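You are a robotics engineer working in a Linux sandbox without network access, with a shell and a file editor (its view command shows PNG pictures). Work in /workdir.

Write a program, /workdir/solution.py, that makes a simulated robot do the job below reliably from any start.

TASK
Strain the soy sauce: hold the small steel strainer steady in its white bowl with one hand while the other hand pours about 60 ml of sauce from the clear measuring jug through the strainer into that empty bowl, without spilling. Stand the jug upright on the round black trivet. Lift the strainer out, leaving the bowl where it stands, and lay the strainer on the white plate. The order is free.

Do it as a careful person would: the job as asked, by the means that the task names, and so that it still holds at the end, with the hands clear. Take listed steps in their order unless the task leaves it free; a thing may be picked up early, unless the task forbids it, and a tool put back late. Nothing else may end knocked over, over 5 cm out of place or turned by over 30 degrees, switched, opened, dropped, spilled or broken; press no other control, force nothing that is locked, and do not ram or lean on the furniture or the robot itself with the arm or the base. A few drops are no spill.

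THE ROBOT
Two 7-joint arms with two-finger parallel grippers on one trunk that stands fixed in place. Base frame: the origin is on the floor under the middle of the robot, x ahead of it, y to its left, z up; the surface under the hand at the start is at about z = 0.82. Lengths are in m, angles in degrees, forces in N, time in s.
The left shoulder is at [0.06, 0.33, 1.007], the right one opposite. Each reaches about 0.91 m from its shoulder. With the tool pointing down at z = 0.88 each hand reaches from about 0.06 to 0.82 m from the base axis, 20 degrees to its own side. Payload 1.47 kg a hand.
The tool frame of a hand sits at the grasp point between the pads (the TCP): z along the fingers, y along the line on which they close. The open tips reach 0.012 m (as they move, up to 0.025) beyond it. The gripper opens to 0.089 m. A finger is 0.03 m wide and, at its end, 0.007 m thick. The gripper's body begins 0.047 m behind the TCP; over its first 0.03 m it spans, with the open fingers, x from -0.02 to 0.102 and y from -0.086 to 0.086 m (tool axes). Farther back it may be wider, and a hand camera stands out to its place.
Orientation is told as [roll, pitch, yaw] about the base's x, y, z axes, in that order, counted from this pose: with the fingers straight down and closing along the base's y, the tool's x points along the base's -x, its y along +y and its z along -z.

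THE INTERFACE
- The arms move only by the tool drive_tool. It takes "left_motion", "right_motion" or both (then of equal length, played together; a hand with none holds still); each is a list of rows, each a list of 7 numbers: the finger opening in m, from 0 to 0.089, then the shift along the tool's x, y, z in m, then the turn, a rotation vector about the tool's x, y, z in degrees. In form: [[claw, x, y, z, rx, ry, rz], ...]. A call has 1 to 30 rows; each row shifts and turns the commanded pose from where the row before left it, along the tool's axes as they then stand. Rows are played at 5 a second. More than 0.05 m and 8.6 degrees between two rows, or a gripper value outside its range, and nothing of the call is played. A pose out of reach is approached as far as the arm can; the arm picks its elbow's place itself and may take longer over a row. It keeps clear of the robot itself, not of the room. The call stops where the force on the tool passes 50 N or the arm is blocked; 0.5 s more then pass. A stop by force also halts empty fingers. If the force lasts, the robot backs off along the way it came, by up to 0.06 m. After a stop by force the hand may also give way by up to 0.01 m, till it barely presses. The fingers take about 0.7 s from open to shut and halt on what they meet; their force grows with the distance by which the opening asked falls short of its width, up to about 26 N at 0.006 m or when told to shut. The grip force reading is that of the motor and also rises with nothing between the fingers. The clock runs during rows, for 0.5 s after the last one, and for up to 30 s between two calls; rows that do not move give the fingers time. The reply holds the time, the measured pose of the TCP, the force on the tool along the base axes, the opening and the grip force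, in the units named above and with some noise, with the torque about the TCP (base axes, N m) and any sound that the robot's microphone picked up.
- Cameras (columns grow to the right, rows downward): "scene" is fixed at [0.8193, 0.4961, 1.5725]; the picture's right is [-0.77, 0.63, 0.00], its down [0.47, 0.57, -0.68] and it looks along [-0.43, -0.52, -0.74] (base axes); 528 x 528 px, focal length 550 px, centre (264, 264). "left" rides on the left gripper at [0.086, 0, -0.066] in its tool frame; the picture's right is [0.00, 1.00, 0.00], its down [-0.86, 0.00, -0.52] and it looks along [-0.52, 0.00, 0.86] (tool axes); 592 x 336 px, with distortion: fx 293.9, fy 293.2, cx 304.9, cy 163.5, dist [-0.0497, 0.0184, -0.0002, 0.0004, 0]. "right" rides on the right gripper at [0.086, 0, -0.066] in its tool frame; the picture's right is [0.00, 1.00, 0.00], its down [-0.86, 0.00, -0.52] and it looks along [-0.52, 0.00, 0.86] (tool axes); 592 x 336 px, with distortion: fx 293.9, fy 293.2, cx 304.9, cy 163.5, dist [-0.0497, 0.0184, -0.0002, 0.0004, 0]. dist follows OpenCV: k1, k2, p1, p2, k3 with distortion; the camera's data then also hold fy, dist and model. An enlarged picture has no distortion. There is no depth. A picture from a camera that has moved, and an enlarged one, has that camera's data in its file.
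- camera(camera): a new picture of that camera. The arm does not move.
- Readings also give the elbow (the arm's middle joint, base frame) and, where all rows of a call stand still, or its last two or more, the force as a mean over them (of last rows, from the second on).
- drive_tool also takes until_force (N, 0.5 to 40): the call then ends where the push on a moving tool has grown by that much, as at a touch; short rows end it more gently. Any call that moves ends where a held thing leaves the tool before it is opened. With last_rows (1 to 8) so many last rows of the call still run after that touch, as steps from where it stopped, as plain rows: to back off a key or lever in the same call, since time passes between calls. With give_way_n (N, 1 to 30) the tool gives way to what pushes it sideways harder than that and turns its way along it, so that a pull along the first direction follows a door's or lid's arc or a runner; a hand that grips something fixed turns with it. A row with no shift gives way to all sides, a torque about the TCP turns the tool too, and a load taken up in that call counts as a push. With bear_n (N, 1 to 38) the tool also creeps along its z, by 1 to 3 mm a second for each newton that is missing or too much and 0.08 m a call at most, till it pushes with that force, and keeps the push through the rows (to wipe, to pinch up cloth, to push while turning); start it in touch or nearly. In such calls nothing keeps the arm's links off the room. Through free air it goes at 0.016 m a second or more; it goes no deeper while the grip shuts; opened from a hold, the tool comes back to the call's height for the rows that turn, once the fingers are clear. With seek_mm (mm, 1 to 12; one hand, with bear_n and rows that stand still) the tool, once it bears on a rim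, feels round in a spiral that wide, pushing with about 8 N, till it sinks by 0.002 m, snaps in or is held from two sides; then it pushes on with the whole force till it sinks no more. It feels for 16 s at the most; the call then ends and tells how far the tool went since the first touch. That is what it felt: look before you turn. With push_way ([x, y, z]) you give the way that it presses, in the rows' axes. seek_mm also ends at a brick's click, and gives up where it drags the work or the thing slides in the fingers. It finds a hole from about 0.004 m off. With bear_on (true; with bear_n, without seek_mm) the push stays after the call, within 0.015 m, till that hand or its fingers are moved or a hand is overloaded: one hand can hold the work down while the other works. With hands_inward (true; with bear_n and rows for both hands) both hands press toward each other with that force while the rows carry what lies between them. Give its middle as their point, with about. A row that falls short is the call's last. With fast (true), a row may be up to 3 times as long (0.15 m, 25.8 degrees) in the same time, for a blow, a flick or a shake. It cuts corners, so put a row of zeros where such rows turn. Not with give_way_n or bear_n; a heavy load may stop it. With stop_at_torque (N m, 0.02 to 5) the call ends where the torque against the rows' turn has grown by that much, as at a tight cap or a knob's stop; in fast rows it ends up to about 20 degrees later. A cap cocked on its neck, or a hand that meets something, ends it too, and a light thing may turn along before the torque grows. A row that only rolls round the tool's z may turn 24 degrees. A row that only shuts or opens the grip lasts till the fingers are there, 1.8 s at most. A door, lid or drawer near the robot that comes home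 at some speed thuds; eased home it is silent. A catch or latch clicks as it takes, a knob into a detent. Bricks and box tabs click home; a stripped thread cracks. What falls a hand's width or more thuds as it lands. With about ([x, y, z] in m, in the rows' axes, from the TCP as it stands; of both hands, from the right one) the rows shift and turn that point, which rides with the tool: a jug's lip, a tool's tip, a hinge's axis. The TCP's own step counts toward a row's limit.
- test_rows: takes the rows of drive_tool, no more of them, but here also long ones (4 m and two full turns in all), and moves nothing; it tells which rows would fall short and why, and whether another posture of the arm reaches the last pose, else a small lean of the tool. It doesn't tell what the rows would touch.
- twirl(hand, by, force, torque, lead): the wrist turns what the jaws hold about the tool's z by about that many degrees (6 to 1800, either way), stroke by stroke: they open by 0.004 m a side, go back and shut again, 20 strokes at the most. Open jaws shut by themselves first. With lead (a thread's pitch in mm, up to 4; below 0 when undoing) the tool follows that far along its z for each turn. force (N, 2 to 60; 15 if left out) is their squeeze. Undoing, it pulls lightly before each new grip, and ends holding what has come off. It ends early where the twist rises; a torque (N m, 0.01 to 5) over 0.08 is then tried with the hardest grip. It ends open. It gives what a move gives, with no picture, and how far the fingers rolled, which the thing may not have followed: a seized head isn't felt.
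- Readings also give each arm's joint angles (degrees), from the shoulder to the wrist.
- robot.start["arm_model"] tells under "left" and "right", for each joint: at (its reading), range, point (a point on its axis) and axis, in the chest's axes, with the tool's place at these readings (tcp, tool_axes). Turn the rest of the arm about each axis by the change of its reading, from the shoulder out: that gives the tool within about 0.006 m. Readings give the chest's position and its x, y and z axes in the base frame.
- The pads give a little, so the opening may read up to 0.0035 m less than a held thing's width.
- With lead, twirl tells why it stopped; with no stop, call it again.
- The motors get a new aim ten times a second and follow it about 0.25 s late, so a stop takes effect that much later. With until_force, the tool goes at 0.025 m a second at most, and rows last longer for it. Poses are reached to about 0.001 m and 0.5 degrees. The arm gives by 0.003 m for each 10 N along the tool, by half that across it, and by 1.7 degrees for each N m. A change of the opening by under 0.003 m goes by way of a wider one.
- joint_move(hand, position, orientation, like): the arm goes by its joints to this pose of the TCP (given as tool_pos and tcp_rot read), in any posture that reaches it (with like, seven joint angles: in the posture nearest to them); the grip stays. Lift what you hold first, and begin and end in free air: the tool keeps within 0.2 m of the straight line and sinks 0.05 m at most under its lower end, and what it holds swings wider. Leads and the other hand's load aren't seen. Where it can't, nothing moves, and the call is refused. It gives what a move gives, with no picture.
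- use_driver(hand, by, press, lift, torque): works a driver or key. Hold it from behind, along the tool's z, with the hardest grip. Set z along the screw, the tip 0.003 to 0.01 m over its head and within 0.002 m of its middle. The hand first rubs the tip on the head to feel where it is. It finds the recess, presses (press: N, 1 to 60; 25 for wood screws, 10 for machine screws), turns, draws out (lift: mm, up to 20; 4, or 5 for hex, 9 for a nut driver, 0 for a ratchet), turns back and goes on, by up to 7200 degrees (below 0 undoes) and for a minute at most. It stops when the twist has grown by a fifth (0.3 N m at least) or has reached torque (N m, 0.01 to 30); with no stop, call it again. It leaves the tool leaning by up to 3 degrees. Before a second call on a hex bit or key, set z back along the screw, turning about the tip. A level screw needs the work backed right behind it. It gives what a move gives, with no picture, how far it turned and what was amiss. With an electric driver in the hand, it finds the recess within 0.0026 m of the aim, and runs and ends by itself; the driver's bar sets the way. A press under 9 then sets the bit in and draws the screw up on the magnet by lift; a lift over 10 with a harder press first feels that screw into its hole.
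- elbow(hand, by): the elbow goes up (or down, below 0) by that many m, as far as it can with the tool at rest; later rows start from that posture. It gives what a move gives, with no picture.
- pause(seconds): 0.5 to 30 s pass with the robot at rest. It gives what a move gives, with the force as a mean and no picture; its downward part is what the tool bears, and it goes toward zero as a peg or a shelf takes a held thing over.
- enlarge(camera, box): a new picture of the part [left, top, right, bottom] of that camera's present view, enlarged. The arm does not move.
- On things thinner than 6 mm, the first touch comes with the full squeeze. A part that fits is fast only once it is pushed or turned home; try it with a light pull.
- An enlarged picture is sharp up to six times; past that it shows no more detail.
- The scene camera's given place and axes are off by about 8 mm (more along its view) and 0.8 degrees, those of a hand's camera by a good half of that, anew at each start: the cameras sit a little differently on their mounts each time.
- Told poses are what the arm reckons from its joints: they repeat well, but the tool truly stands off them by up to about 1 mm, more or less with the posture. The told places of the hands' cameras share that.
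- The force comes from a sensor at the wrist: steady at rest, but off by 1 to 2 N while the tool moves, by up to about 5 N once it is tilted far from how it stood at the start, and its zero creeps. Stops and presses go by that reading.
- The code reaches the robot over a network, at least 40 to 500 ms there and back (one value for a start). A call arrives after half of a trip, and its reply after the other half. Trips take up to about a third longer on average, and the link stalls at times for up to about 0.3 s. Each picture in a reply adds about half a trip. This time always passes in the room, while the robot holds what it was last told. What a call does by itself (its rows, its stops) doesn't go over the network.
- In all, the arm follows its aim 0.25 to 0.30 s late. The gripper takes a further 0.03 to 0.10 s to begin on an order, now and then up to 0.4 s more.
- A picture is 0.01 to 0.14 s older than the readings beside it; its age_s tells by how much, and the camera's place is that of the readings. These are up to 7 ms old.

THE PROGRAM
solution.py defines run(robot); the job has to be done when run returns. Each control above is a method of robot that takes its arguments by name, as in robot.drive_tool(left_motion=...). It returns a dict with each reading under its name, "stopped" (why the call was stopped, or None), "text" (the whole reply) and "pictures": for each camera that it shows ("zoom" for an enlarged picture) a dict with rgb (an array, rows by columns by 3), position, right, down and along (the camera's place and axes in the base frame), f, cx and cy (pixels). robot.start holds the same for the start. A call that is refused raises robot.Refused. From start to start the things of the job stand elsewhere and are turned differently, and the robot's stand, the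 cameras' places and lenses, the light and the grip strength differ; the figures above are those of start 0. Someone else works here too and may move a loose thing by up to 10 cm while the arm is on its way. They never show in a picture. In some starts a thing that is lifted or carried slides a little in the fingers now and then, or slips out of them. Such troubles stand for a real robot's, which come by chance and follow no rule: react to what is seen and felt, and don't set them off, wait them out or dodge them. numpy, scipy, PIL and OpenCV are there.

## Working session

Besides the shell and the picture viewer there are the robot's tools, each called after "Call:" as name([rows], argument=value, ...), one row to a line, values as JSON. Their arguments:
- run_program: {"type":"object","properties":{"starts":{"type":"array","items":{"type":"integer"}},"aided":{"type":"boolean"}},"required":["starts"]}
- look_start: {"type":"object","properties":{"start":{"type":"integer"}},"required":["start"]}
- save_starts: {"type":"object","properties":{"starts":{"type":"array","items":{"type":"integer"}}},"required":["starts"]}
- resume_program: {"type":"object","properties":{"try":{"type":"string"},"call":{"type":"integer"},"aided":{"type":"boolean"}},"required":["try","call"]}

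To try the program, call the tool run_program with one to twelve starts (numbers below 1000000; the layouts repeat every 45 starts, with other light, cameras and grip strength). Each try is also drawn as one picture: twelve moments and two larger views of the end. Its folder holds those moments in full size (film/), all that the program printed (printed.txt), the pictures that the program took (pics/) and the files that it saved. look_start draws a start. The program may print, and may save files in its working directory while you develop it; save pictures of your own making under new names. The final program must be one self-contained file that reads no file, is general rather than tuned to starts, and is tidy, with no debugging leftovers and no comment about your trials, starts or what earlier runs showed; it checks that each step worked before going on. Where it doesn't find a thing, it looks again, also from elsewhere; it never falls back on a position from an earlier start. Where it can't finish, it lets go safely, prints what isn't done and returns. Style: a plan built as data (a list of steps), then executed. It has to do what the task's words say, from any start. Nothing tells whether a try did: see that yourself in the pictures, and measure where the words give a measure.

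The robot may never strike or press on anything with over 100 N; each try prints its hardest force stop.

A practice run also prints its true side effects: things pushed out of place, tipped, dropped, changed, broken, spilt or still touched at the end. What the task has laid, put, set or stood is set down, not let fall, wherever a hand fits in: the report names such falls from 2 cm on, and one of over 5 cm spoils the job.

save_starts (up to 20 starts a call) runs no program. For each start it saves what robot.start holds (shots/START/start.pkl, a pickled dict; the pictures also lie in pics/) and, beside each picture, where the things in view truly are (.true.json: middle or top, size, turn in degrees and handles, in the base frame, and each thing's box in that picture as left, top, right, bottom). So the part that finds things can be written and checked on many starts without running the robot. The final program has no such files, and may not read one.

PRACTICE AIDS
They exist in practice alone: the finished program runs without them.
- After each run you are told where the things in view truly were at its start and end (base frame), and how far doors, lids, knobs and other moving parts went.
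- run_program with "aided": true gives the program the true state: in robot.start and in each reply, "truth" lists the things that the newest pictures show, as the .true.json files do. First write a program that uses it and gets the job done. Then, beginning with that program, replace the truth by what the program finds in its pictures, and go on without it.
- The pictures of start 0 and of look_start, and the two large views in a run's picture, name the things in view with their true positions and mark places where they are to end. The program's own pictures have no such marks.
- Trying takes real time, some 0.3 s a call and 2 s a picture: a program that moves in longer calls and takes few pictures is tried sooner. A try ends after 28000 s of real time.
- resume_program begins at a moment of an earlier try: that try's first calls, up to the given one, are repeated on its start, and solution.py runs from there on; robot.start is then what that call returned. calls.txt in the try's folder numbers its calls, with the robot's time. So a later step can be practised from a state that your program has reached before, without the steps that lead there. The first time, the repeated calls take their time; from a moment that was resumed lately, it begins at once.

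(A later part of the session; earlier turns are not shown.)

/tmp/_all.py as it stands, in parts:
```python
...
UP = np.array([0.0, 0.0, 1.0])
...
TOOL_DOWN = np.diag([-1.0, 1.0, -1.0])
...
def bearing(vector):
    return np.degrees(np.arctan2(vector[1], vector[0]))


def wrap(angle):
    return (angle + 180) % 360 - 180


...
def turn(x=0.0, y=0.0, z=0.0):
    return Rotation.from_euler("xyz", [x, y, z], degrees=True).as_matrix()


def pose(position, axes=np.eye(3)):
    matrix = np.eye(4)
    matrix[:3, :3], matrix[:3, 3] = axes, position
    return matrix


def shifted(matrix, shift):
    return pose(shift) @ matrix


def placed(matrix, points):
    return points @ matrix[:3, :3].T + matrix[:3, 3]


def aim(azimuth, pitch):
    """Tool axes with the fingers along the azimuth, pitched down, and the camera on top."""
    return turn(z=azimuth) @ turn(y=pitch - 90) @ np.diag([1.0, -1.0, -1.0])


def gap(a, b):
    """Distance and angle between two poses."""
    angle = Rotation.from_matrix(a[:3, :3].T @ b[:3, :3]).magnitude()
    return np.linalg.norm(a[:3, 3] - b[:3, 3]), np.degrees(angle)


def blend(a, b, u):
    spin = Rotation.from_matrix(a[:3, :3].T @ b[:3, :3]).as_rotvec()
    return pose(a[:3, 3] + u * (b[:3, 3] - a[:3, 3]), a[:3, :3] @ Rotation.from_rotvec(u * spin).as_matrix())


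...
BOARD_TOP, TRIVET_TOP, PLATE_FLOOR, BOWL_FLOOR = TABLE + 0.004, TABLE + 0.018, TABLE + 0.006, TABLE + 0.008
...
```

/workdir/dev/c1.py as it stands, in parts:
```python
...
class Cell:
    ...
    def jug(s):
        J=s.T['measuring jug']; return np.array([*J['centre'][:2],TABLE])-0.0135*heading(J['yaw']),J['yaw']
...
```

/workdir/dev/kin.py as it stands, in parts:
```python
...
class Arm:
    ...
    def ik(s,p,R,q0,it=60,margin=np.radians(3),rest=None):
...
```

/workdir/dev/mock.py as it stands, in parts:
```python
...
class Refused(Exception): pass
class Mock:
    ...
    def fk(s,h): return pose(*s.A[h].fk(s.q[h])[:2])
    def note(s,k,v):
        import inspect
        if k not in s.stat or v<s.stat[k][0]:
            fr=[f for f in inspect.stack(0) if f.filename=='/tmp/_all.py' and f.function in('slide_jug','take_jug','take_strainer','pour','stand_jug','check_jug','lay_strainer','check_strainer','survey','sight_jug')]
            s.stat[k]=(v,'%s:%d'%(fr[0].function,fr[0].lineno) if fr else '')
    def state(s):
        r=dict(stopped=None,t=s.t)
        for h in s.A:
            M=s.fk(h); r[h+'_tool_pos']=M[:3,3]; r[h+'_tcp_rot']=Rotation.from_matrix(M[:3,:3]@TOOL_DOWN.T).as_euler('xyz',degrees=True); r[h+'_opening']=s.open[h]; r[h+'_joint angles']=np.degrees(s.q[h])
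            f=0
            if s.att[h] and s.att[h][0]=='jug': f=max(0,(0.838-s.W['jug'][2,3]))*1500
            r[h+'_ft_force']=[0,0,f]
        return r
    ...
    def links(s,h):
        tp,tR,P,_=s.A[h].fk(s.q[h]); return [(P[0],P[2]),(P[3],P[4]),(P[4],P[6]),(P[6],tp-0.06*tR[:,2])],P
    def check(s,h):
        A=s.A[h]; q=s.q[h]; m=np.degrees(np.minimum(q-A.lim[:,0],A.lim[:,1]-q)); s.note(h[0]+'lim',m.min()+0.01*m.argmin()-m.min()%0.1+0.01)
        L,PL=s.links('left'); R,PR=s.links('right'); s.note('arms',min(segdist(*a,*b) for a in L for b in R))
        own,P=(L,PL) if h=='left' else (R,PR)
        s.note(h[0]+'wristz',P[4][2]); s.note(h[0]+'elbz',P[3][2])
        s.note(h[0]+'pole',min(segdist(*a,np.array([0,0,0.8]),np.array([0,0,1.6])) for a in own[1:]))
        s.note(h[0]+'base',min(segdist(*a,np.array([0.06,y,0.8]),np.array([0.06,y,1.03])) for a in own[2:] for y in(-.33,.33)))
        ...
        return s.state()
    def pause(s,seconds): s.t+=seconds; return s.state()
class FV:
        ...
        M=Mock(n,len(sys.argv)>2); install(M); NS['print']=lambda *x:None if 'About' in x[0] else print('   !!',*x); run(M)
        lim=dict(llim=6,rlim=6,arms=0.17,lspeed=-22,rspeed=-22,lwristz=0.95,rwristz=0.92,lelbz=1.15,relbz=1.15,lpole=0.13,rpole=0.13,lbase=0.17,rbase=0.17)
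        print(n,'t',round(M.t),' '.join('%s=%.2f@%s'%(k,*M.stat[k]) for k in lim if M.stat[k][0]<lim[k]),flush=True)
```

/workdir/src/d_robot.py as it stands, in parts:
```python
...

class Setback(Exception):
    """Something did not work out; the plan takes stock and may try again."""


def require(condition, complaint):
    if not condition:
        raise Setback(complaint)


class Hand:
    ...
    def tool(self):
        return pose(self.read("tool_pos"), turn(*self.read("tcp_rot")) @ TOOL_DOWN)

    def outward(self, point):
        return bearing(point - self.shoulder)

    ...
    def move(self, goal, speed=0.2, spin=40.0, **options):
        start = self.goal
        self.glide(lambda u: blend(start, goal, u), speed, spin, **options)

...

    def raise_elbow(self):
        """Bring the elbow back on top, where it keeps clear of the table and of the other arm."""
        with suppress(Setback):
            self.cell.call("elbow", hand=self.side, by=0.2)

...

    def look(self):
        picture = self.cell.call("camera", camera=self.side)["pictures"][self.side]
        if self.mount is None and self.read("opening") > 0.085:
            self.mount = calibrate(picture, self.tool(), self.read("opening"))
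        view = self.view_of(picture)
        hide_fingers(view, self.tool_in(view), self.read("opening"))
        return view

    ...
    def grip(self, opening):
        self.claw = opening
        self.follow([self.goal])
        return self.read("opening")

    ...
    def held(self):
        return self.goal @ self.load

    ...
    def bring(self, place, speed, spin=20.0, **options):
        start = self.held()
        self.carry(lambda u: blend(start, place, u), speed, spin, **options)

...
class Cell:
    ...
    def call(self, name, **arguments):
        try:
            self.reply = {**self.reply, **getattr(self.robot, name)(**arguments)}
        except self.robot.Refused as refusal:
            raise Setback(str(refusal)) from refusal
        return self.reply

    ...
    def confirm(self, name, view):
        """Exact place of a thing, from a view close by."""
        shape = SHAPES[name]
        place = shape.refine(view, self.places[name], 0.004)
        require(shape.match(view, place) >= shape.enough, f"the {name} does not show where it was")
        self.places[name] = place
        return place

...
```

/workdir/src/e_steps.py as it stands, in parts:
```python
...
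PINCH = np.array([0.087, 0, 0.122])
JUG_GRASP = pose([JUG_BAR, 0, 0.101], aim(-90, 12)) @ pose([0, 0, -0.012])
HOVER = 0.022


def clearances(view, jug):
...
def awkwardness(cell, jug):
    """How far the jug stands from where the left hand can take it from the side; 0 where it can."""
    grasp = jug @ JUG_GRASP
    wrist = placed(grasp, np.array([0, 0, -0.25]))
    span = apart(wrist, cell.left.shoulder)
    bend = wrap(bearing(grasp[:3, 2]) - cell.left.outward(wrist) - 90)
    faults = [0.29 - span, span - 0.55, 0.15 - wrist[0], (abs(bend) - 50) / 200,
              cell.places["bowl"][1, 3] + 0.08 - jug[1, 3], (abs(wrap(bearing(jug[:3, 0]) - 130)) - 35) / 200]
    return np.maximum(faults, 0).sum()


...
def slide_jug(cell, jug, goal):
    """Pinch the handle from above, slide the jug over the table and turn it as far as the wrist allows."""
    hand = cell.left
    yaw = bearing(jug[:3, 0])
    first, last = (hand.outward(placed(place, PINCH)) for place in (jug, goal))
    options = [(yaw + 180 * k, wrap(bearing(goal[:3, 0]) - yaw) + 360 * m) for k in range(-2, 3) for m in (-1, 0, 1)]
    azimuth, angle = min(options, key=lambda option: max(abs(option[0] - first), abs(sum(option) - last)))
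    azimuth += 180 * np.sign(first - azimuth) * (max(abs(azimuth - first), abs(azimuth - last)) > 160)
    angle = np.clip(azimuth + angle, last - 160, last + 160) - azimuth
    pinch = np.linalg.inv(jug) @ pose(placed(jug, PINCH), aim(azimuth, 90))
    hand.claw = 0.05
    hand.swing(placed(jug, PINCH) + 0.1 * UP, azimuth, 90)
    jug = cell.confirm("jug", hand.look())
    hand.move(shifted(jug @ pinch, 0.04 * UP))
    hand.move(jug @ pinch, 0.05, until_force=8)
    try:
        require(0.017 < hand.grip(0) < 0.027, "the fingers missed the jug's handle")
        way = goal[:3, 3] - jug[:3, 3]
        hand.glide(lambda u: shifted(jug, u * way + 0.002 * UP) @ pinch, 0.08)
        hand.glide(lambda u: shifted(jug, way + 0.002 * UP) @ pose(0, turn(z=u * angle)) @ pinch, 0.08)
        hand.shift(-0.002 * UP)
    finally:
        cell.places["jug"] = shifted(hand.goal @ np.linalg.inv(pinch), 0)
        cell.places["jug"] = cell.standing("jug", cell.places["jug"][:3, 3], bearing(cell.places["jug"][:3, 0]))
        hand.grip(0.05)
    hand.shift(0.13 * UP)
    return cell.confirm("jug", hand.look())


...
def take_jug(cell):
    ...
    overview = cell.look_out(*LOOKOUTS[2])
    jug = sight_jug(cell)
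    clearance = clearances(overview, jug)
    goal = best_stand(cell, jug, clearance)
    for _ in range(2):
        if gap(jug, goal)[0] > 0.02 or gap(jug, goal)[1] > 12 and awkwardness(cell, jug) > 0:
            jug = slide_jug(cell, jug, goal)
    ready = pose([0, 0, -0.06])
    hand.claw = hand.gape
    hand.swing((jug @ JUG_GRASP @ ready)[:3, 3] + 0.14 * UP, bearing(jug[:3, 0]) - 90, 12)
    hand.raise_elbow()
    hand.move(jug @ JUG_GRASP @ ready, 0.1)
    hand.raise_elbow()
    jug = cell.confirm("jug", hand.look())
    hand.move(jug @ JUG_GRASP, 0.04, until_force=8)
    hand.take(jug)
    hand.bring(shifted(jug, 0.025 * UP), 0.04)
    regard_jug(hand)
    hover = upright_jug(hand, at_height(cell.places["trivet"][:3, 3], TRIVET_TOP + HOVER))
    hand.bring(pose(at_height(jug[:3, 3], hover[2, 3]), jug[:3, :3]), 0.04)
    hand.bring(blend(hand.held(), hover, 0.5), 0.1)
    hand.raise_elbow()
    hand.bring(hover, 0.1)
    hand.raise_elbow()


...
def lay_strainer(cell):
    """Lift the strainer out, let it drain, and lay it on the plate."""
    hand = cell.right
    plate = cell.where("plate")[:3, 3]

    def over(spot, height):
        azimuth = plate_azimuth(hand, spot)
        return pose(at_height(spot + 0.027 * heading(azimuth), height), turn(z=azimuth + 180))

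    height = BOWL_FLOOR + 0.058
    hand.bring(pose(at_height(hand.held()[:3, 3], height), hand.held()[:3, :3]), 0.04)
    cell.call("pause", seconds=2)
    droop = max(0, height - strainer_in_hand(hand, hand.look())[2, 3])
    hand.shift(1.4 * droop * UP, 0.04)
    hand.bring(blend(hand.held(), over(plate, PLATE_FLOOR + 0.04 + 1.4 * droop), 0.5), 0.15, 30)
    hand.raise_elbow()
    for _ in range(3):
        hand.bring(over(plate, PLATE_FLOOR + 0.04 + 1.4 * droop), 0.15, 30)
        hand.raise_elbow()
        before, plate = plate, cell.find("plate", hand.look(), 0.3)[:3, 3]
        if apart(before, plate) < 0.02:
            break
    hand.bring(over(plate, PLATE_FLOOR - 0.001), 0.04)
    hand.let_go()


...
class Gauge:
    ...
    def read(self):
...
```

```bash
cd /workdir/src; python - <<'EOF'
d=open('d_robot.py').read()
old=d[d.index('    def raise_elbow'):d.index('    def look(self)')]
new='''    def posture(self, goal):
        """Joint angles, roughly, that reach a pose with the elbow on top, clear of the table and the other arm."""
        upper, fore = 0.298, 0.351
        wrist = placed(goal, WRIST) - self.shoulder
        span = min(np.linalg.norm(wrist), upper + fore - 0.01)
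        lean = 80 - np.degrees(np.arcsin(wrist[2] / span) + np.arccos((upper**2 + span**2 - fore**2) / (2 * upper * span)))
        bend = 203 - np.degrees(np.arccos((upper**2 + fore**2 - span**2) / (2 * upper * fore)))
        forearm = turn(y=lean + bend, z=bearing(wrist))
        twist, tilt, roll = Rotation.from_matrix(forearm.T @ goal[:3, :3]).as_euler("ZYZ", degrees=True)
        return [-self.sign * bearing(wrist), lean, 0, bend, -self.sign * twist, tilt, -self.sign * wrap(roll + 180)]

    def swing(self, goal):
        """Take the empty hand through free air to a pose."""
        if gap(goal, self.goal)[0] < 0.06 and gap(goal, self.goal)[1] < 15:
            return self.move(goal)
        angles = Rotation.from_matrix(goal[:3, :3] @ TOOL_DOWN).as_euler("xyz", degrees=True)
        self.cell.call("joint_move", hand=self.side, position=goal[:3, 3].tolist(), orientation=angles.tolist(),
                       like=[float(angle) for angle in self.posture(goal)])
        self.goal = self.tool()
        require(not self.cell.reply["stopped"], self.cell.reply["stopped"])

    def watch(self, point, distance, slope, azimuth=0.0):
        """Take a picture of a place, looking down by `slope` from this far."""
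        axes = aim(azimuth, slope - np.degrees(np.arccos(self.lens[2, 2])))
        self.swing(pose(point - axes @ (self.lens[:3, 3] + distance * self.lens[:3, 2]), axes))
        return self.look()

'''
d=d.replace(old,new)
d=d.replace("class Setback(Exception):","WRIST = np.array([0, 0, -0.25])\n\n\nclass Setback(Exception):")
open('d_robot.py','w').write(d)
e=open('e_steps.py').read()
e=e.replace("        hand.raise_elbow()\n","").replace("    hand.raise_elbow()\n","")
e=e.replace("placed(grasp, np.array([0, 0, -0.25]))","placed(grasp, WRIST)")
old=e[e.index("    yaw = bearing(jug[:3, 0])\n    first, last"):e.index("    jug = cell.confirm(\"jug\", hand.look())\n    hand.move(shifted(jug @ pinch, 0.04")]
new='''    yaw = bearing(jug[:3, 0])
    first, last = (hand.outward(placed(place, PINCH)) for place in (jug, goal))
    options = [(first + wrap(yaw + flip - first), wrap(bearing(goal[:3, 0]) - yaw) + lap)
               for flip in (0, 180) for lap in (-360, 0, 360) if abs(wrap(yaw + flip - first)) < WRIST_RANGE]
    azimuth, angle = min(options, key=lambda option: max(abs(option[0] - first), abs(sum(option) - last)))
    angle = np.clip(azimuth + angle, last - WRIST_RANGE, last + WRIST_RANGE) - azimuth
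    pinch = np.linalg.inv(jug) @ pose(placed(jug, PINCH), aim(azimuth, 90))
    hand.swing(shifted(jug @ pinch, 0.1 * UP))
    hand.grip(0.05)
'''
e=e.replace(old,new)
e=e.replace("HOVER = 0.022\n","HOVER = 0.022\nWRIST_RANGE = 155\n")
e=e.replace('''    hand.claw = hand.gape
    hand.swing((jug @ JUG_GRASP @ ready)[:3, 3] + 0.14 * UP, bearing(jug[:3, 0]) - 90, 12)
''','''    hand.swing(shifted(jug @ JUG_GRASP @ ready, 0.14 * UP))
    hand.claw = hand.gape
''')
e=e.replace("    hand.bring(blend(hand.held(), hover, 0.5), 0.1)\n","")
e=e.replace('''    hand.claw = hand.gape
    hand.swing(placed(guess, np.array([0.145, 0, 0.21])), bearing(-guess[:3, 0]), 30)
''','''    hand.swing(guess @ pose([0.145, 0, 0.21], aim(180, 30)))
    hand.claw = hand.gape
''')
e=e.replace("    hand.bring(blend(hand.held(), over(plate, PLATE_FLOOR + 0.04 + 1.4 * droop), 0.5), 0.15, 30)\n","    hand.bring(blend(hand.held(), over(plate, height + 1.4 * droop), 0.4), 0.15, 30)\n")
open('e_steps.py','w').write(e)
m=open('../dev/mock.py').read()
m=m.replace("    def pause(s,seconds)",'''    def joint_move(s,hand,position,orientation,like):
        A=s.A[hand]; R=turn(*orientation)@TOOL_DOWN; like=np.radians(like); q=like.copy()
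        for k in range(12):
            q,e=A.ik(np.array(position),R,q); tp,tR,P,Ax=A.fk(q); J=np.r_[np.cross(Ax,tp-P).T,Ax.T]; n=np.linalg.svd(J)[2][-1]; q=q+0.7*n*(n@(like-q))
        q,e=A.ik(np.array(position),R,q)
        if e>0.003: raise Refused('joint_move out of reach %s'%np.degrees(q).round())
        q0=s.q[hand].copy(); z=min(s.fk(hand)[2,3],position[2])
        for u in np.linspace(0,1,15): s.q[hand]=q0+u*(q-q0); s.check(hand); s.note(hand[0]+'sink',s.fk(hand)[2,3]-z)
        s.cmd[hand]=s.fk(hand); s.t+=4
        if s.v: print('J',hand[0],round(s.t),s.fk(hand)[:3,3].round(3),np.degrees(q).round(),s.links(hand)[1][3].round(2),'like',np.degrees(like).round())
        return s.state()
    def pause(s,seconds)''').replace("lim=dict(","lim=dict(lsink=-0.02,rsink=-0.02,")
open('../dev/mock.py','w').write(m)
EOF
cd ../dev; export OMP_NUM_THREADS=1; python mock.py 35 v | grep -v "l 1[1-3]. "; python mock.py 0,45
```

```text
J r 4 [ 0.348 -0.381  1.194] [-20. -60.   1. 137.  13.  69. -20.] [-0.15 -0.25  1.2 ] like [-20. -45.   0. 124.  13.  67. -21.]
J l 8 [0.534 0.119 1.139] [ 35. -20.  -4. 128. -44.  35.  58.] [0.02 0.36 1.3 ] like [ 36.  -9.   0. 113. -42.  42.  60.]
r 9 [ 0.348 -0.381  1.194] [-20. -60.   1. 137.  13.  69. -20.] [-0.15 -0.25  1.2 ]
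J l 13 [0.376 0.139 1.213] [ 49. -39.  -2. 123. -28.  72.  50.] [-0.03  0.44  1.27] like [ 49. -25.   0. 108. -28.  73.  51.]
J l 17 [0.412 0.113 1.082] [ 45. -33.  -3. 138. -30.  52.  56.] [-0.02  0.41  1.28] like [ 45. -19.   0. 123. -29.  54.  58.]
J l 21 [0.556 0.131 1.042] [  22.   11.   -0.   91.    0.   78. -146.] [0.16 0.29 1.28] like [  22.   29.    0.   65.   -0.   86. -146.]
l 23 [0.556 0.131 1.042] [  22.   11.   -0.   91.    0.   78. -146.] [0.16 0.29 1.28]
l 24 [0.556 0.131 0.982] [  22.   12.   -0.  100.    0.   68. -146.] [0.16 0.29 1.28]
l 27 [0.556 0.131 0.942] [  22.   13.   -0.  104.    0.   62. -146.] [0.17 0.29 1.28]
l 28 [0.556 0.131 0.942] [  22.   13.   -0.  104.    0.   62. -146.] [0.17 0.29 1.28]
l 31 [0.55  0.213 0.944] [  17.    8.   -3.  112.    1.   61. -155.] [0.15 0.31 1.29]
l 38 [0.39  0.239 0.944] [  9. -24.   6. 144.   3.  60. -17.] [-0.01  0.34  1.3 ]
l 39 [0.39  0.239 0.942] [  9. -24.   6. 144.   3.  59. -17.] [-0.01  0.34  1.3 ]
l 41 [0.39  0.239 0.942] [  9. -24.   6. 144.   3.  59. -17.] [-0.01  0.34  1.3 ]
l 43 [0.39  0.239 1.072] [  9. -27.   5. 125.   2.  82. -17.] [-0.02  0.34  1.29]
J l 47 [0.349 0.181 1.076] [ 67.  -7.   2. 130. -56. 113. 135.] [0.07 0.31 1.3 ] like [ 65.   7.   0. 124. -57. 107. 140.]
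l 50 [0.349 0.181 0.936] [ 66.   9.   1. 136. -53. 100. 152.] [0.1  0.24 1.29]
l 54 [0.378 0.232 0.923] [ 61.   6.  -3. 143. -60.  93. 152.] [0.1  0.26 1.29]
l 55 [0.378 0.232 0.923] [ 61.   6.  -3. 143. -60.  93. 152.] [0.1  0.26 1.29]
l 57 [0.378 0.232 0.948] [ 62.   2.  -3. 143. -60.  96. 149.] [0.09 0.28 1.3 ]
l 59 [0.378 0.232 0.963] [ 62.  -0.  -3. 142. -60.  97. 147.] [0.09 0.29 1.3 ]
l 66 [0.702 0.387 0.963] [  30.   19.  -29.  119. -128.   39.  153.] [0.19 0.28 1.27]
J r 70 [0.641 0.108 1.038] [ 46.  26.  -3.  90. -72.  38.  95.] [ 0.18 -0.2   1.25] like [ 50.  38.   0.  72. -67.  46.  90.]
r 72 [0.641 0.096 0.923] [  51.   33.  -10.   98. -109.   31.  132.] [ 0.2  -0.18  1.23]
r 75 [0.659 0.098 0.876] [  49.   41.  -10.   93. -113.   31.  138.] [ 0.22 -0.16  1.2 ]
r 77 [0.659 0.098 0.876] [  49.   41.  -10.   93. -113.   31.  138.] [ 0.22 -0.16  1.2 ]
l 79 [0.662 0.325 0.963] [  36.   12.  -27.  128. -126.   45.  151.] [0.16 0.29 1.28]
l 85 [0.767 0.255 1.038] [  36.   23.  -30.  103. -141.   27.  106.] [0.2  0.26 1.26]
l 87 [0.77  0.247 1.038] [  37.   24.  -30.  103. -142.   28.  103.] [0.2  0.26 1.26]
l 89 [0.77  0.244 1.038] [  37.   24.  -31.  103. -141.   28.  102.] [0.2  0.25 1.26]
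l 91 [0.77  0.242 1.037] [  38.   24.  -31.  103. -141.   29.  100.] [0.2  0.25 1.26]
l 93 [0.77  0.239 1.037] [  39.   24.  -31.  103. -140.   29.   99.] [0.2  0.25 1.26]
l 95 [0.77  0.236 1.036] [  39.   24.  -32.  103. -140.   29.   97.] [0.2  0.25 1.26]
l 96 [0.77  0.233 1.036] [  40.   25.  -32.  103. -139.   30.   96.] [0.2  0.25 1.25]
l 98 [0.77  0.23  1.035] [  40.   25.  -32.  103. -139.   30.   94.] [0.2  0.25 1.25]
l 100 [0.77  0.227 1.035] [  41.   25.  -32.  103. -138.   31.   93.] [0.2  0.24 1.25]
l 102 [0.77  0.224 1.034] [  41.   26.  -32.  103. -137.   31.   91.] [0.2  0.24 1.25]
l 104 [0.77  0.221 1.033] [  42.   26.  -33.  103. -137.   32.   90.] [0.2  0.24 1.25]
l 105 [0.77  0.218 1.033] [  42.   26.  -33.  103. -136.   32.   88.] [0.2  0.24 1.25]
l 107 [0.77  0.215 1.035] [  43.   26.  -33.  102. -136.   33.   87.] [0.2  0.24 1.25]
l 109 [0.77  0.213 1.036] [  43.   26.  -33.  102. -135.   33.   86.] [0.2  0.24 1.25]
l 141 [0.66  0.363 0.948] [  34.   14.  -28.  128. -127.   45.  154.] [0.17 0.29 1.28]
l 144 [0.66  0.363 1.07 ] [  35.   -1.  -29.  126. -116.   40.  131.] [0.11 0.33 1.3 ]
J l 148 [0.656 0.294 1.114] [  7.  -6.  -3. 120. -33.  20.  41.] [0.08 0.33 1.3 ] like [ 10.   3.   0. 104. -31.  30.  40.]
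J l 152 [0.439 0.339 1.153] [ -3. -51.   0. 146.   3.  42.  -3.] [-0.13  0.32  1.23] like [ -3. -38.   0. 130.   3.  44.  -4.]
r 155 [0.659 0.098 0.934] [  49.   34.  -11.   94. -107.   29.  129.] [ 0.2  -0.18  1.22]
r 159 [0.659 0.098 0.934] [  49.   34.  -11.   94. -107.   29.  129.] [ 0.2  -0.18  1.22]
r 161 [ 0.555 -0.002  0.934] [ 59.  19.  -9. 117. -87.  57. 132.] [ 0.14 -0.21  1.27]
r 165 [ 0.439 -0.169  0.914] [ 62.  11.  -9. 131. -61.  82. 143.] [ 0.12 -0.24  1.29]
r 168 [ 0.439 -0.169  0.873] [ 61.  17.  -9. 131. -62.  79. 148.] [ 0.13 -0.22  1.27]
r 169 [ 0.439 -0.169  0.873] [ 61.  17.  -9. 131. -62.  79. 148.] [ 0.13 -0.22  1.27]
r 171 [ 0.413 -0.131  0.891] [ 65.  16.  -6. 127. -57.  85. 147.] [ 0.12 -0.21  1.27]
r 174 [ 0.413 -0.131  1.07 ] [ 67.  -1.  -5. 120. -57. 101. 127.] [ 0.08 -0.29  1.3 ]
J r 178 [ 0.428 -0.154  1.051] [ 52.  -9.  -0. 123. -48.  87. 119.] [ 0.06 -0.32  1.3 ] like [ 53.   6.   0. 111. -48.  86. 122.]
r 179 [ 0.428 -0.154  1.07 ] [ 52. -10.  -0. 121. -48.  89. 117.] [ 0.06 -0.33  1.3 ]
35 t 179 lsink=-0.05@take_jug:739
0 t 178 lsink=-0.03@take_jug:739 lpole=0.11@take_jug:741 rpole=0.11@lay_strainer:864
1 t 176 lsink=-0.04@take_jug:739 lpole=0.12@take_jug:739
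2 t 200 lsink=-0.03@take_jug:739 lpole=0.09@take_jug:739
3 t 175 lsink=-0.04@take_jug:739
4 t 175 lsink=-0.04@take_jug:739 lelbz=1.14@sight_jug:669 rpole=0.11@lay_strainer:864
5 t 203 lsink=-0.03@take_jug:739 lpole=0.12@take_jug:741
6 t 173 lsink=-0.04@take_jug:739
7 t 176 lsink=-0.04@take_jug:739 arms=0.09@lay_strainer:864 lelbz=1.14@sight_jug:669 relbz=1.14@lay_strainer:864 rpole=0.09@lay_strainer:864 rbase=0.08@lay_strainer:864
8 t 180 lsink=-0.03@take_jug:739 lpole=0.09@take_jug:739
9 t 177 lsink=-0.02@take_jug:739 lpole=0.09@take_jug:741 rpole=0.11@lay_strainer:864
10 t 182 lsink=-0.04@take_jug:739 lpole=0.12@take_jug:741 rpole=0.10@lay_strainer:864
11 t 180 lsink=-0.02@take_jug:739 lpole=0.09@take_jug:739
12 t 177 lsink=-0.03@take_jug:739 lpole=0.12@take_jug:739
13 t 181 lpole=0.09@take_jug:739
14 t 178 lsink=-0.03@take_jug:739 lpole=0.11@take_jug:741
15 t 180 lsink=-0.03@take_jug:739 lpole=0.09@take_jug:741
16 t 174 lsink=-0.04@take_jug:739 rpole=0.13@lay_strainer:864
17 t 182 lsink=-0.05@take_jug:739
18 t 176 lsink=-0.04@take_jug:739
19 t 179 lsink=-0.03@take_jug:739 lpole=0.09@take_jug:739
20 t 176 lsink=-0.04@take_jug:739 lpole=0.13@take_jug:741 rpole=0.13@lay_strainer:864
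21 t 178 lsink=-0.05@take_jug:739
22 t 177 lsink=-0.04@take_jug:739 rpole=0.12@lay_strainer:864
23 t 199 lsink=-0.04@take_jug:739
24 t 175 lsink=-0.04@take_jug:739
25 t 175 lsink=-0.03@take_jug:739 lpole=0.09@take_jug:741
26 t 181 lsink=-0.02@take_jug:739 arms=0.16@take_jug:741 lpole=0.12@take_jug:739 lbase=0.15@take_jug:741
27 t 179 lsink=-0.04@take_jug:739 rpole=0.13@lay_strainer:864
28 t 186 lpole=0.11@take_jug:739
29 t 180 lsink=-0.05@take_jug:739
30 t 180 lsink=-0.03@take_jug:739 lpole=0.10@take_jug:741
31 t 198 lsink=-0.04@take_jug:739
32 t 178 lsink=-0.03@take_jug:739 lelbz=1.12@sight_jug:669 lpole=0.12@take_jug:741 rpole=0.10@lay_strainer:864
33 t 180 lsink=-0.03@take_jug:739 lpole=0.09@take_jug:739
34 t 177 lsink=-0.03@take_jug:739 lpole=0.10@take_jug:741
35 t 179 lsink=-0.05@take_jug:739
36 t 173 lsink=-0.04@take_jug:739 lpole=0.11@take_jug:741
37 t 178 lsink=-0.04@take_jug:739 lelbz=1.14@sight_jug:669 rpole=0.10@lay_strainer:864
38 t 181 lsink=-0.05@take_jug:739
39 t 180 lsink=-0.05@take_jug:739 rpole=0.12@lay_strainer:864
40 t 151 lsink=-0.05@take_jug:739 rpole=0.10@lay_strainer:864
41 t 177 lsink=-0.04@take_jug:739
42 t 176 lsink=-0.04@take_jug:739
43 t 180 lsink=-0.03@take_jug:739 arms=0.12@lay_strainer:864 rpole=0.10@lay_strainer:864 rbase=0.11@lay_strainer:864
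44 t 175 lsink=-0.04@take_jug:739
```

```bash
cd /workdir; ls; wc -l src/*; cat src/a_head.py src/b_vision.py
```

```text
dev
pics
runs
shots
solution.py
src
start0
   79 src/a_head.py
  134 src/b_vision.py
  152 src/c_models.py
  253 src/d_robot.py
  328 src/e_steps.py
   58 src/f_plan.py
 1004 total
"""Strain soy sauce from a measuring jug into a bowl with a two-armed robot."""
from contextlib import suppress
from dataclasses import dataclass, replace
from typing import Callable

import cv2
import numpy as np
from scipy.ndimage import gaussian_filter1d, map_coordinates, maximum_filter1d
from scipy.spatial.transform import Rotation

UP = np.array([0.0, 0.0, 1.0])
TABLE = 0.82
TOOL_DOWN = np.diag([-1.0, 1.0, -1.0])


# ---------------------------------------------------------------- geometry

def heading(azimuth):
    a = np.radians(azimuth)
    return np.stack([np.cos(a), np.sin(a), 0 * a], -1)


def bearing(vector):
    return np.degrees(np.arctan2(vector[1], vector[0]))


def wrap(angle):
    return (angle + 180) % 360 - 180


def at_height(point, z):
    return np.array([point[0], point[1], z])


def apart(a, b):
    """Distance between two places, seen from above."""
    return np.hypot(a[0] - b[0], a[1] - b[1])


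def turn(x=0.0, y=0.0, z=0.0):
    return Rotation.from_euler("xyz", [x, y, z], degrees=True).as_matrix()


def pose(position, axes=np.eye(3)):
    matrix = np.eye(4)
    matrix[:3, :3], matrix[:3, 3] = axes, position
    return matrix


def shifted(matrix, shift):
    return pose(shift) @ matrix


def placed(matrix, points):
    return points @ matrix[:3, :3].T + matrix[:3, 3]


def aim(azimuth, pitch):
    """Tool axes with the fingers along the azimuth, pitched down, and the camera on top."""
    return turn(z=azimuth) @ turn(y=pitch - 90) @ np.diag([1.0, -1.0, -1.0])


def gap(a, b):
    """Distance and angle between two poses."""
    angle = Rotation.from_matrix(a[:3, :3].T @ b[:3, :3]).magnitude()
    return np.linalg.norm(a[:3, 3] - b[:3, 3]), np.degrees(angle)


def blend(a, b, u):
    spin = Rotation.from_matrix(a[:3, :3].T @ b[:3, :3]).as_rotvec()
    return pose(a[:3, 3] + u * (b[:3, 3] - a[:3, 3]), a[:3, :3] @ Rotation.from_rotvec(u * spin).as_matrix())


def arc(radius, z, start=0, end=360, n=60):
    return radius * heading(start + (np.arange(n) + 0.5) * (end - start) / n) + z * UP


def stroke(a, b, n):
    return np.linspace(a, b, n)


# ------------------------------------------------------------------ vision

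# What an outline looks like: lighter, darker or just different on its left; a bright line, a line of any shade,
# or the rim of clear plastic, which shows as a bright line or as a step.
LIGHT, DARK, EDGE, LINE, WIRE, RIM = range(6)


class View:
    """A picture with its camera; `mount` corrects the camera's told pose."""

    def __init__(self, picture, mount=np.eye(4)):
        self.told = pose(picture["position"], np.column_stack([picture[k] for k in ("right", "down", "along")]))
        self.camera = self.told @ mount
        self.focal = np.array([picture["f"], picture.get("fy", picture["f"])])
        self.centre = np.array([picture["cx"], picture["cy"]])
        self.dist = picture.get("dist") if picture.get("dist") is not None else [0] * 5
        self.rgb = np.asarray(picture["rgb"], np.float32)
        self.size = np.array(self.rgb.shape[1::-1])
        self.grey = np.log(cv2.GaussianBlur(self.rgb.mean(2), (0, 0), 0.8) + 25)
        self.hidden = np.zeros(self.grey.shape, np.uint8)

    def project(self, points):
        local = (points - self.camera[:3, 3]) @ self.camera[:3, :3]
        flat = np.clip(local[..., :2] / np.maximum(local[..., 2:], 1e-3), -1.5, 1.5)
        r2 = (flat ** 2).sum(-1, keepdims=True)
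        return self.centre + self.focal * flat * (1 + self.dist[0] * r2 + self.dist[1] * r2 ** 2)

    def sees(self, pixels):
        inside = ((pixels > 2) & (pixels < self.size - 2)).all(-1)
        return inside & (self.sample(self.hidden, pixels, order=0) == 0)

    @staticmethod
    def sample(image, pixels, order=1):
        return map_coordinates(image, [pixels[..., 1] - 0.5, pixels[..., 0] - 0.5], order=order, mode="nearest")

    def hide(self, points):
        """Leave out the part of the picture that a convex body covers."""
        cv2.fillConvexPoly(self.hidden, cv2.convexHull(self.project(points).astype(np.int32)), 1)


def trace(view, outlines):
    """Pixels of the outlines, the normals to their left in the picture, and their kinds."""
    pixels = [view.project(points) for points, _ in outlines]
    along = np.vstack([np.gradient(p, axis=0) for p in pixels])
    along /= np.linalg.norm(along, axis=1, keepdims=True) + 1e-9
    kinds = np.concatenate([np.full(len(points), kind) for points, kind in outlines])
    return np.vstack(pixels), along[:, ::-1] * [1, -1], kinds


def evidence(view, pixels, normals, kinds, offsets, width):
    """Contrast of the right kind at each outline point, for each offset along its normal."""
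    def across(shift):
        spots = pixels[:, None] + (offsets + shift)[None, :, None] * normals[:, None]
        side = 1.5 * normals[:, None, ::-1] * [1, -1]
        return sum(view.sample(view.grey, spots + k * side) for k in (-1, 0, 1)) / 3

    step = across(1.5) - across(-1.5)
    middle, left, right = across(0), across(width), across(-width)
    ridge, groove = middle - np.maximum(left, right), np.minimum(left, right) - middle
    contrast = np.choose(kinds[:, None], [step, -step, np.abs(step), ridge, np.maximum(ridge, groove),
                                          np.maximum(1.5 * ridge, 0.6 * np.abs(step))])
    return np.maximum(contrast, 0) * view.sees(pixels[:, None] + offsets[None, :, None] * normals[:, None])


def fit(view, model, guess, reach, faint=0.03, width=3.0, stiffness=0.0, rounds=7):
    """Adjust the numbers of `model`, within `reach` of the guess, till its outlines lie on the picture's."""
    rng = np.random.default_rng(0)
    guess, reach = np.array(guess, float), np.array(reach, float)
    best = guess.copy()
    for scale in 0.55 ** np.arange(rounds):
        pixels, normals, kinds = trace(view, model(best))
        moves = np.array([((trace(view, model(best + 0.01 * d))[0] - pixels) * normals).sum(1) * 100
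                          for d in np.diag(scale * reach)])
        span = np.clip(np.abs(moves).sum(0).max(), 3, 80)
        offsets = np.arange(-span, span, 0.5)
        table = np.log1p(evidence(view, pixels, normals, kinds, offsets, width) / faint)
        table = gaussian_filter1d(table, 0.5 + span / 15, axis=1)
        table -= table.mean(1, keepdims=True)
        middle = np.zeros(len(best))
        for spread, count in ((1, 1500), (0.3, 400), (0.1, 400)):
            tries = np.vstack([middle, middle + spread * rng.uniform(-1, 1, (count, len(best)))])
            index = np.clip(np.rint((tries @ moves + span) * 2).astype(int), 0, len(offsets) - 1)
            strain = (((best - guess) / reach + tries * scale) ** 2).sum(1)
            middle = tries[np.argmax(table[np.arange(len(pixels)), index].mean(1) - stiffness * strain)]
        best += middle * scale * reach
    return best


def support(view, outlines, faint, width):
    """For each outline in view, the share of it that stands out in the picture."""
    pixels, normals, kinds = trace(view, outlines)
    contrast = evidence(view, pixels, normals, kinds, np.arange(-6, 7) * max(1.0, width / 4), width)
    shown = contrast[:, 5:8].max(1) > np.maximum(faint, 0.8 * contrast.max(1))
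    parts = np.split(np.column_stack([shown, view.sees(pixels)]), np.cumsum([len(p) for p, _ in outlines])[:-1])
    return [part[part[:, 1], 0].mean() for part in parts if part[:, 1].mean() > 0.2]


def tones(view, place, radius, height):
    """Darker, middle and lighter shade of a level disc, against what surrounds it."""
    def shades(reaches):
        pixels = view.project(placed(place, np.vstack([arc(radius * reach, height) for reach in reaches])))
        return view.sample(view.rgb.mean(2), pixels[view.sees(pixels)])

    inside, outside = shades(np.linspace(0.2, 0.85, 8)), shades([1.15, 1.25])
    if min(len(inside), len(outside)) < 10:
        return np.full(3, np.nan)
    return np.percentile(inside, [15, 50, 85]) / (np.median(outside) + 1)


def ground_grid(area, step):
    (x0, x1), (y0, y1) = area
    x, y = np.meshgrid(np.arange(x0, x1, step), np.arange(y0, y1, step), indexing="ij")
    return np.stack([x, y, 0 * x], -1)


def scan(view, rings, base, area, count, step=0.002):
    """The likeliest places in the area for something that shows these level rings (radius, height, kind, contrast)."""
    pad = int(max(ring[0] for ring in rings) / step) + 5
    grid = ground_grid([(low - pad * step, high + pad * step) for low, high in area], step)
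    rows, cols = np.array(grid.shape[:2]) - 2 * pad
    score = np.zeros((rows, cols), np.float32)
    for radius, height, kind, full in rings:
        pixels = view.project(grid + (base + height) * UP)
        plan = np.where(view.sees(pixels), view.sample(view.grey, pixels), np.nan)
        for way in arc(1, 0, n=48):
            corners = [pad + np.rint(way[:2] * (radius / step + k)).astype(int) for k in (-2, 0, 2)]
            inner, middle, outer = (plan[i:i + rows, j:j + cols] for i, j in corners)
            contrast = {LIGHT: inner - outer, DARK: outer - inner, LINE: middle - np.maximum(inner, outer)}[kind]
            score += np.nan_to_num(np.clip(contrast / full, -0.3, 1))
    peaks = np.argwhere(score == cv2.dilate(score, np.ones((21, 21), np.uint8)))
    peaks = peaks[np.argsort(-score[tuple(peaks.T)])[:count]]
    return [grid[i + pad, j + pad] + base * UP for i, j in peaks]
```

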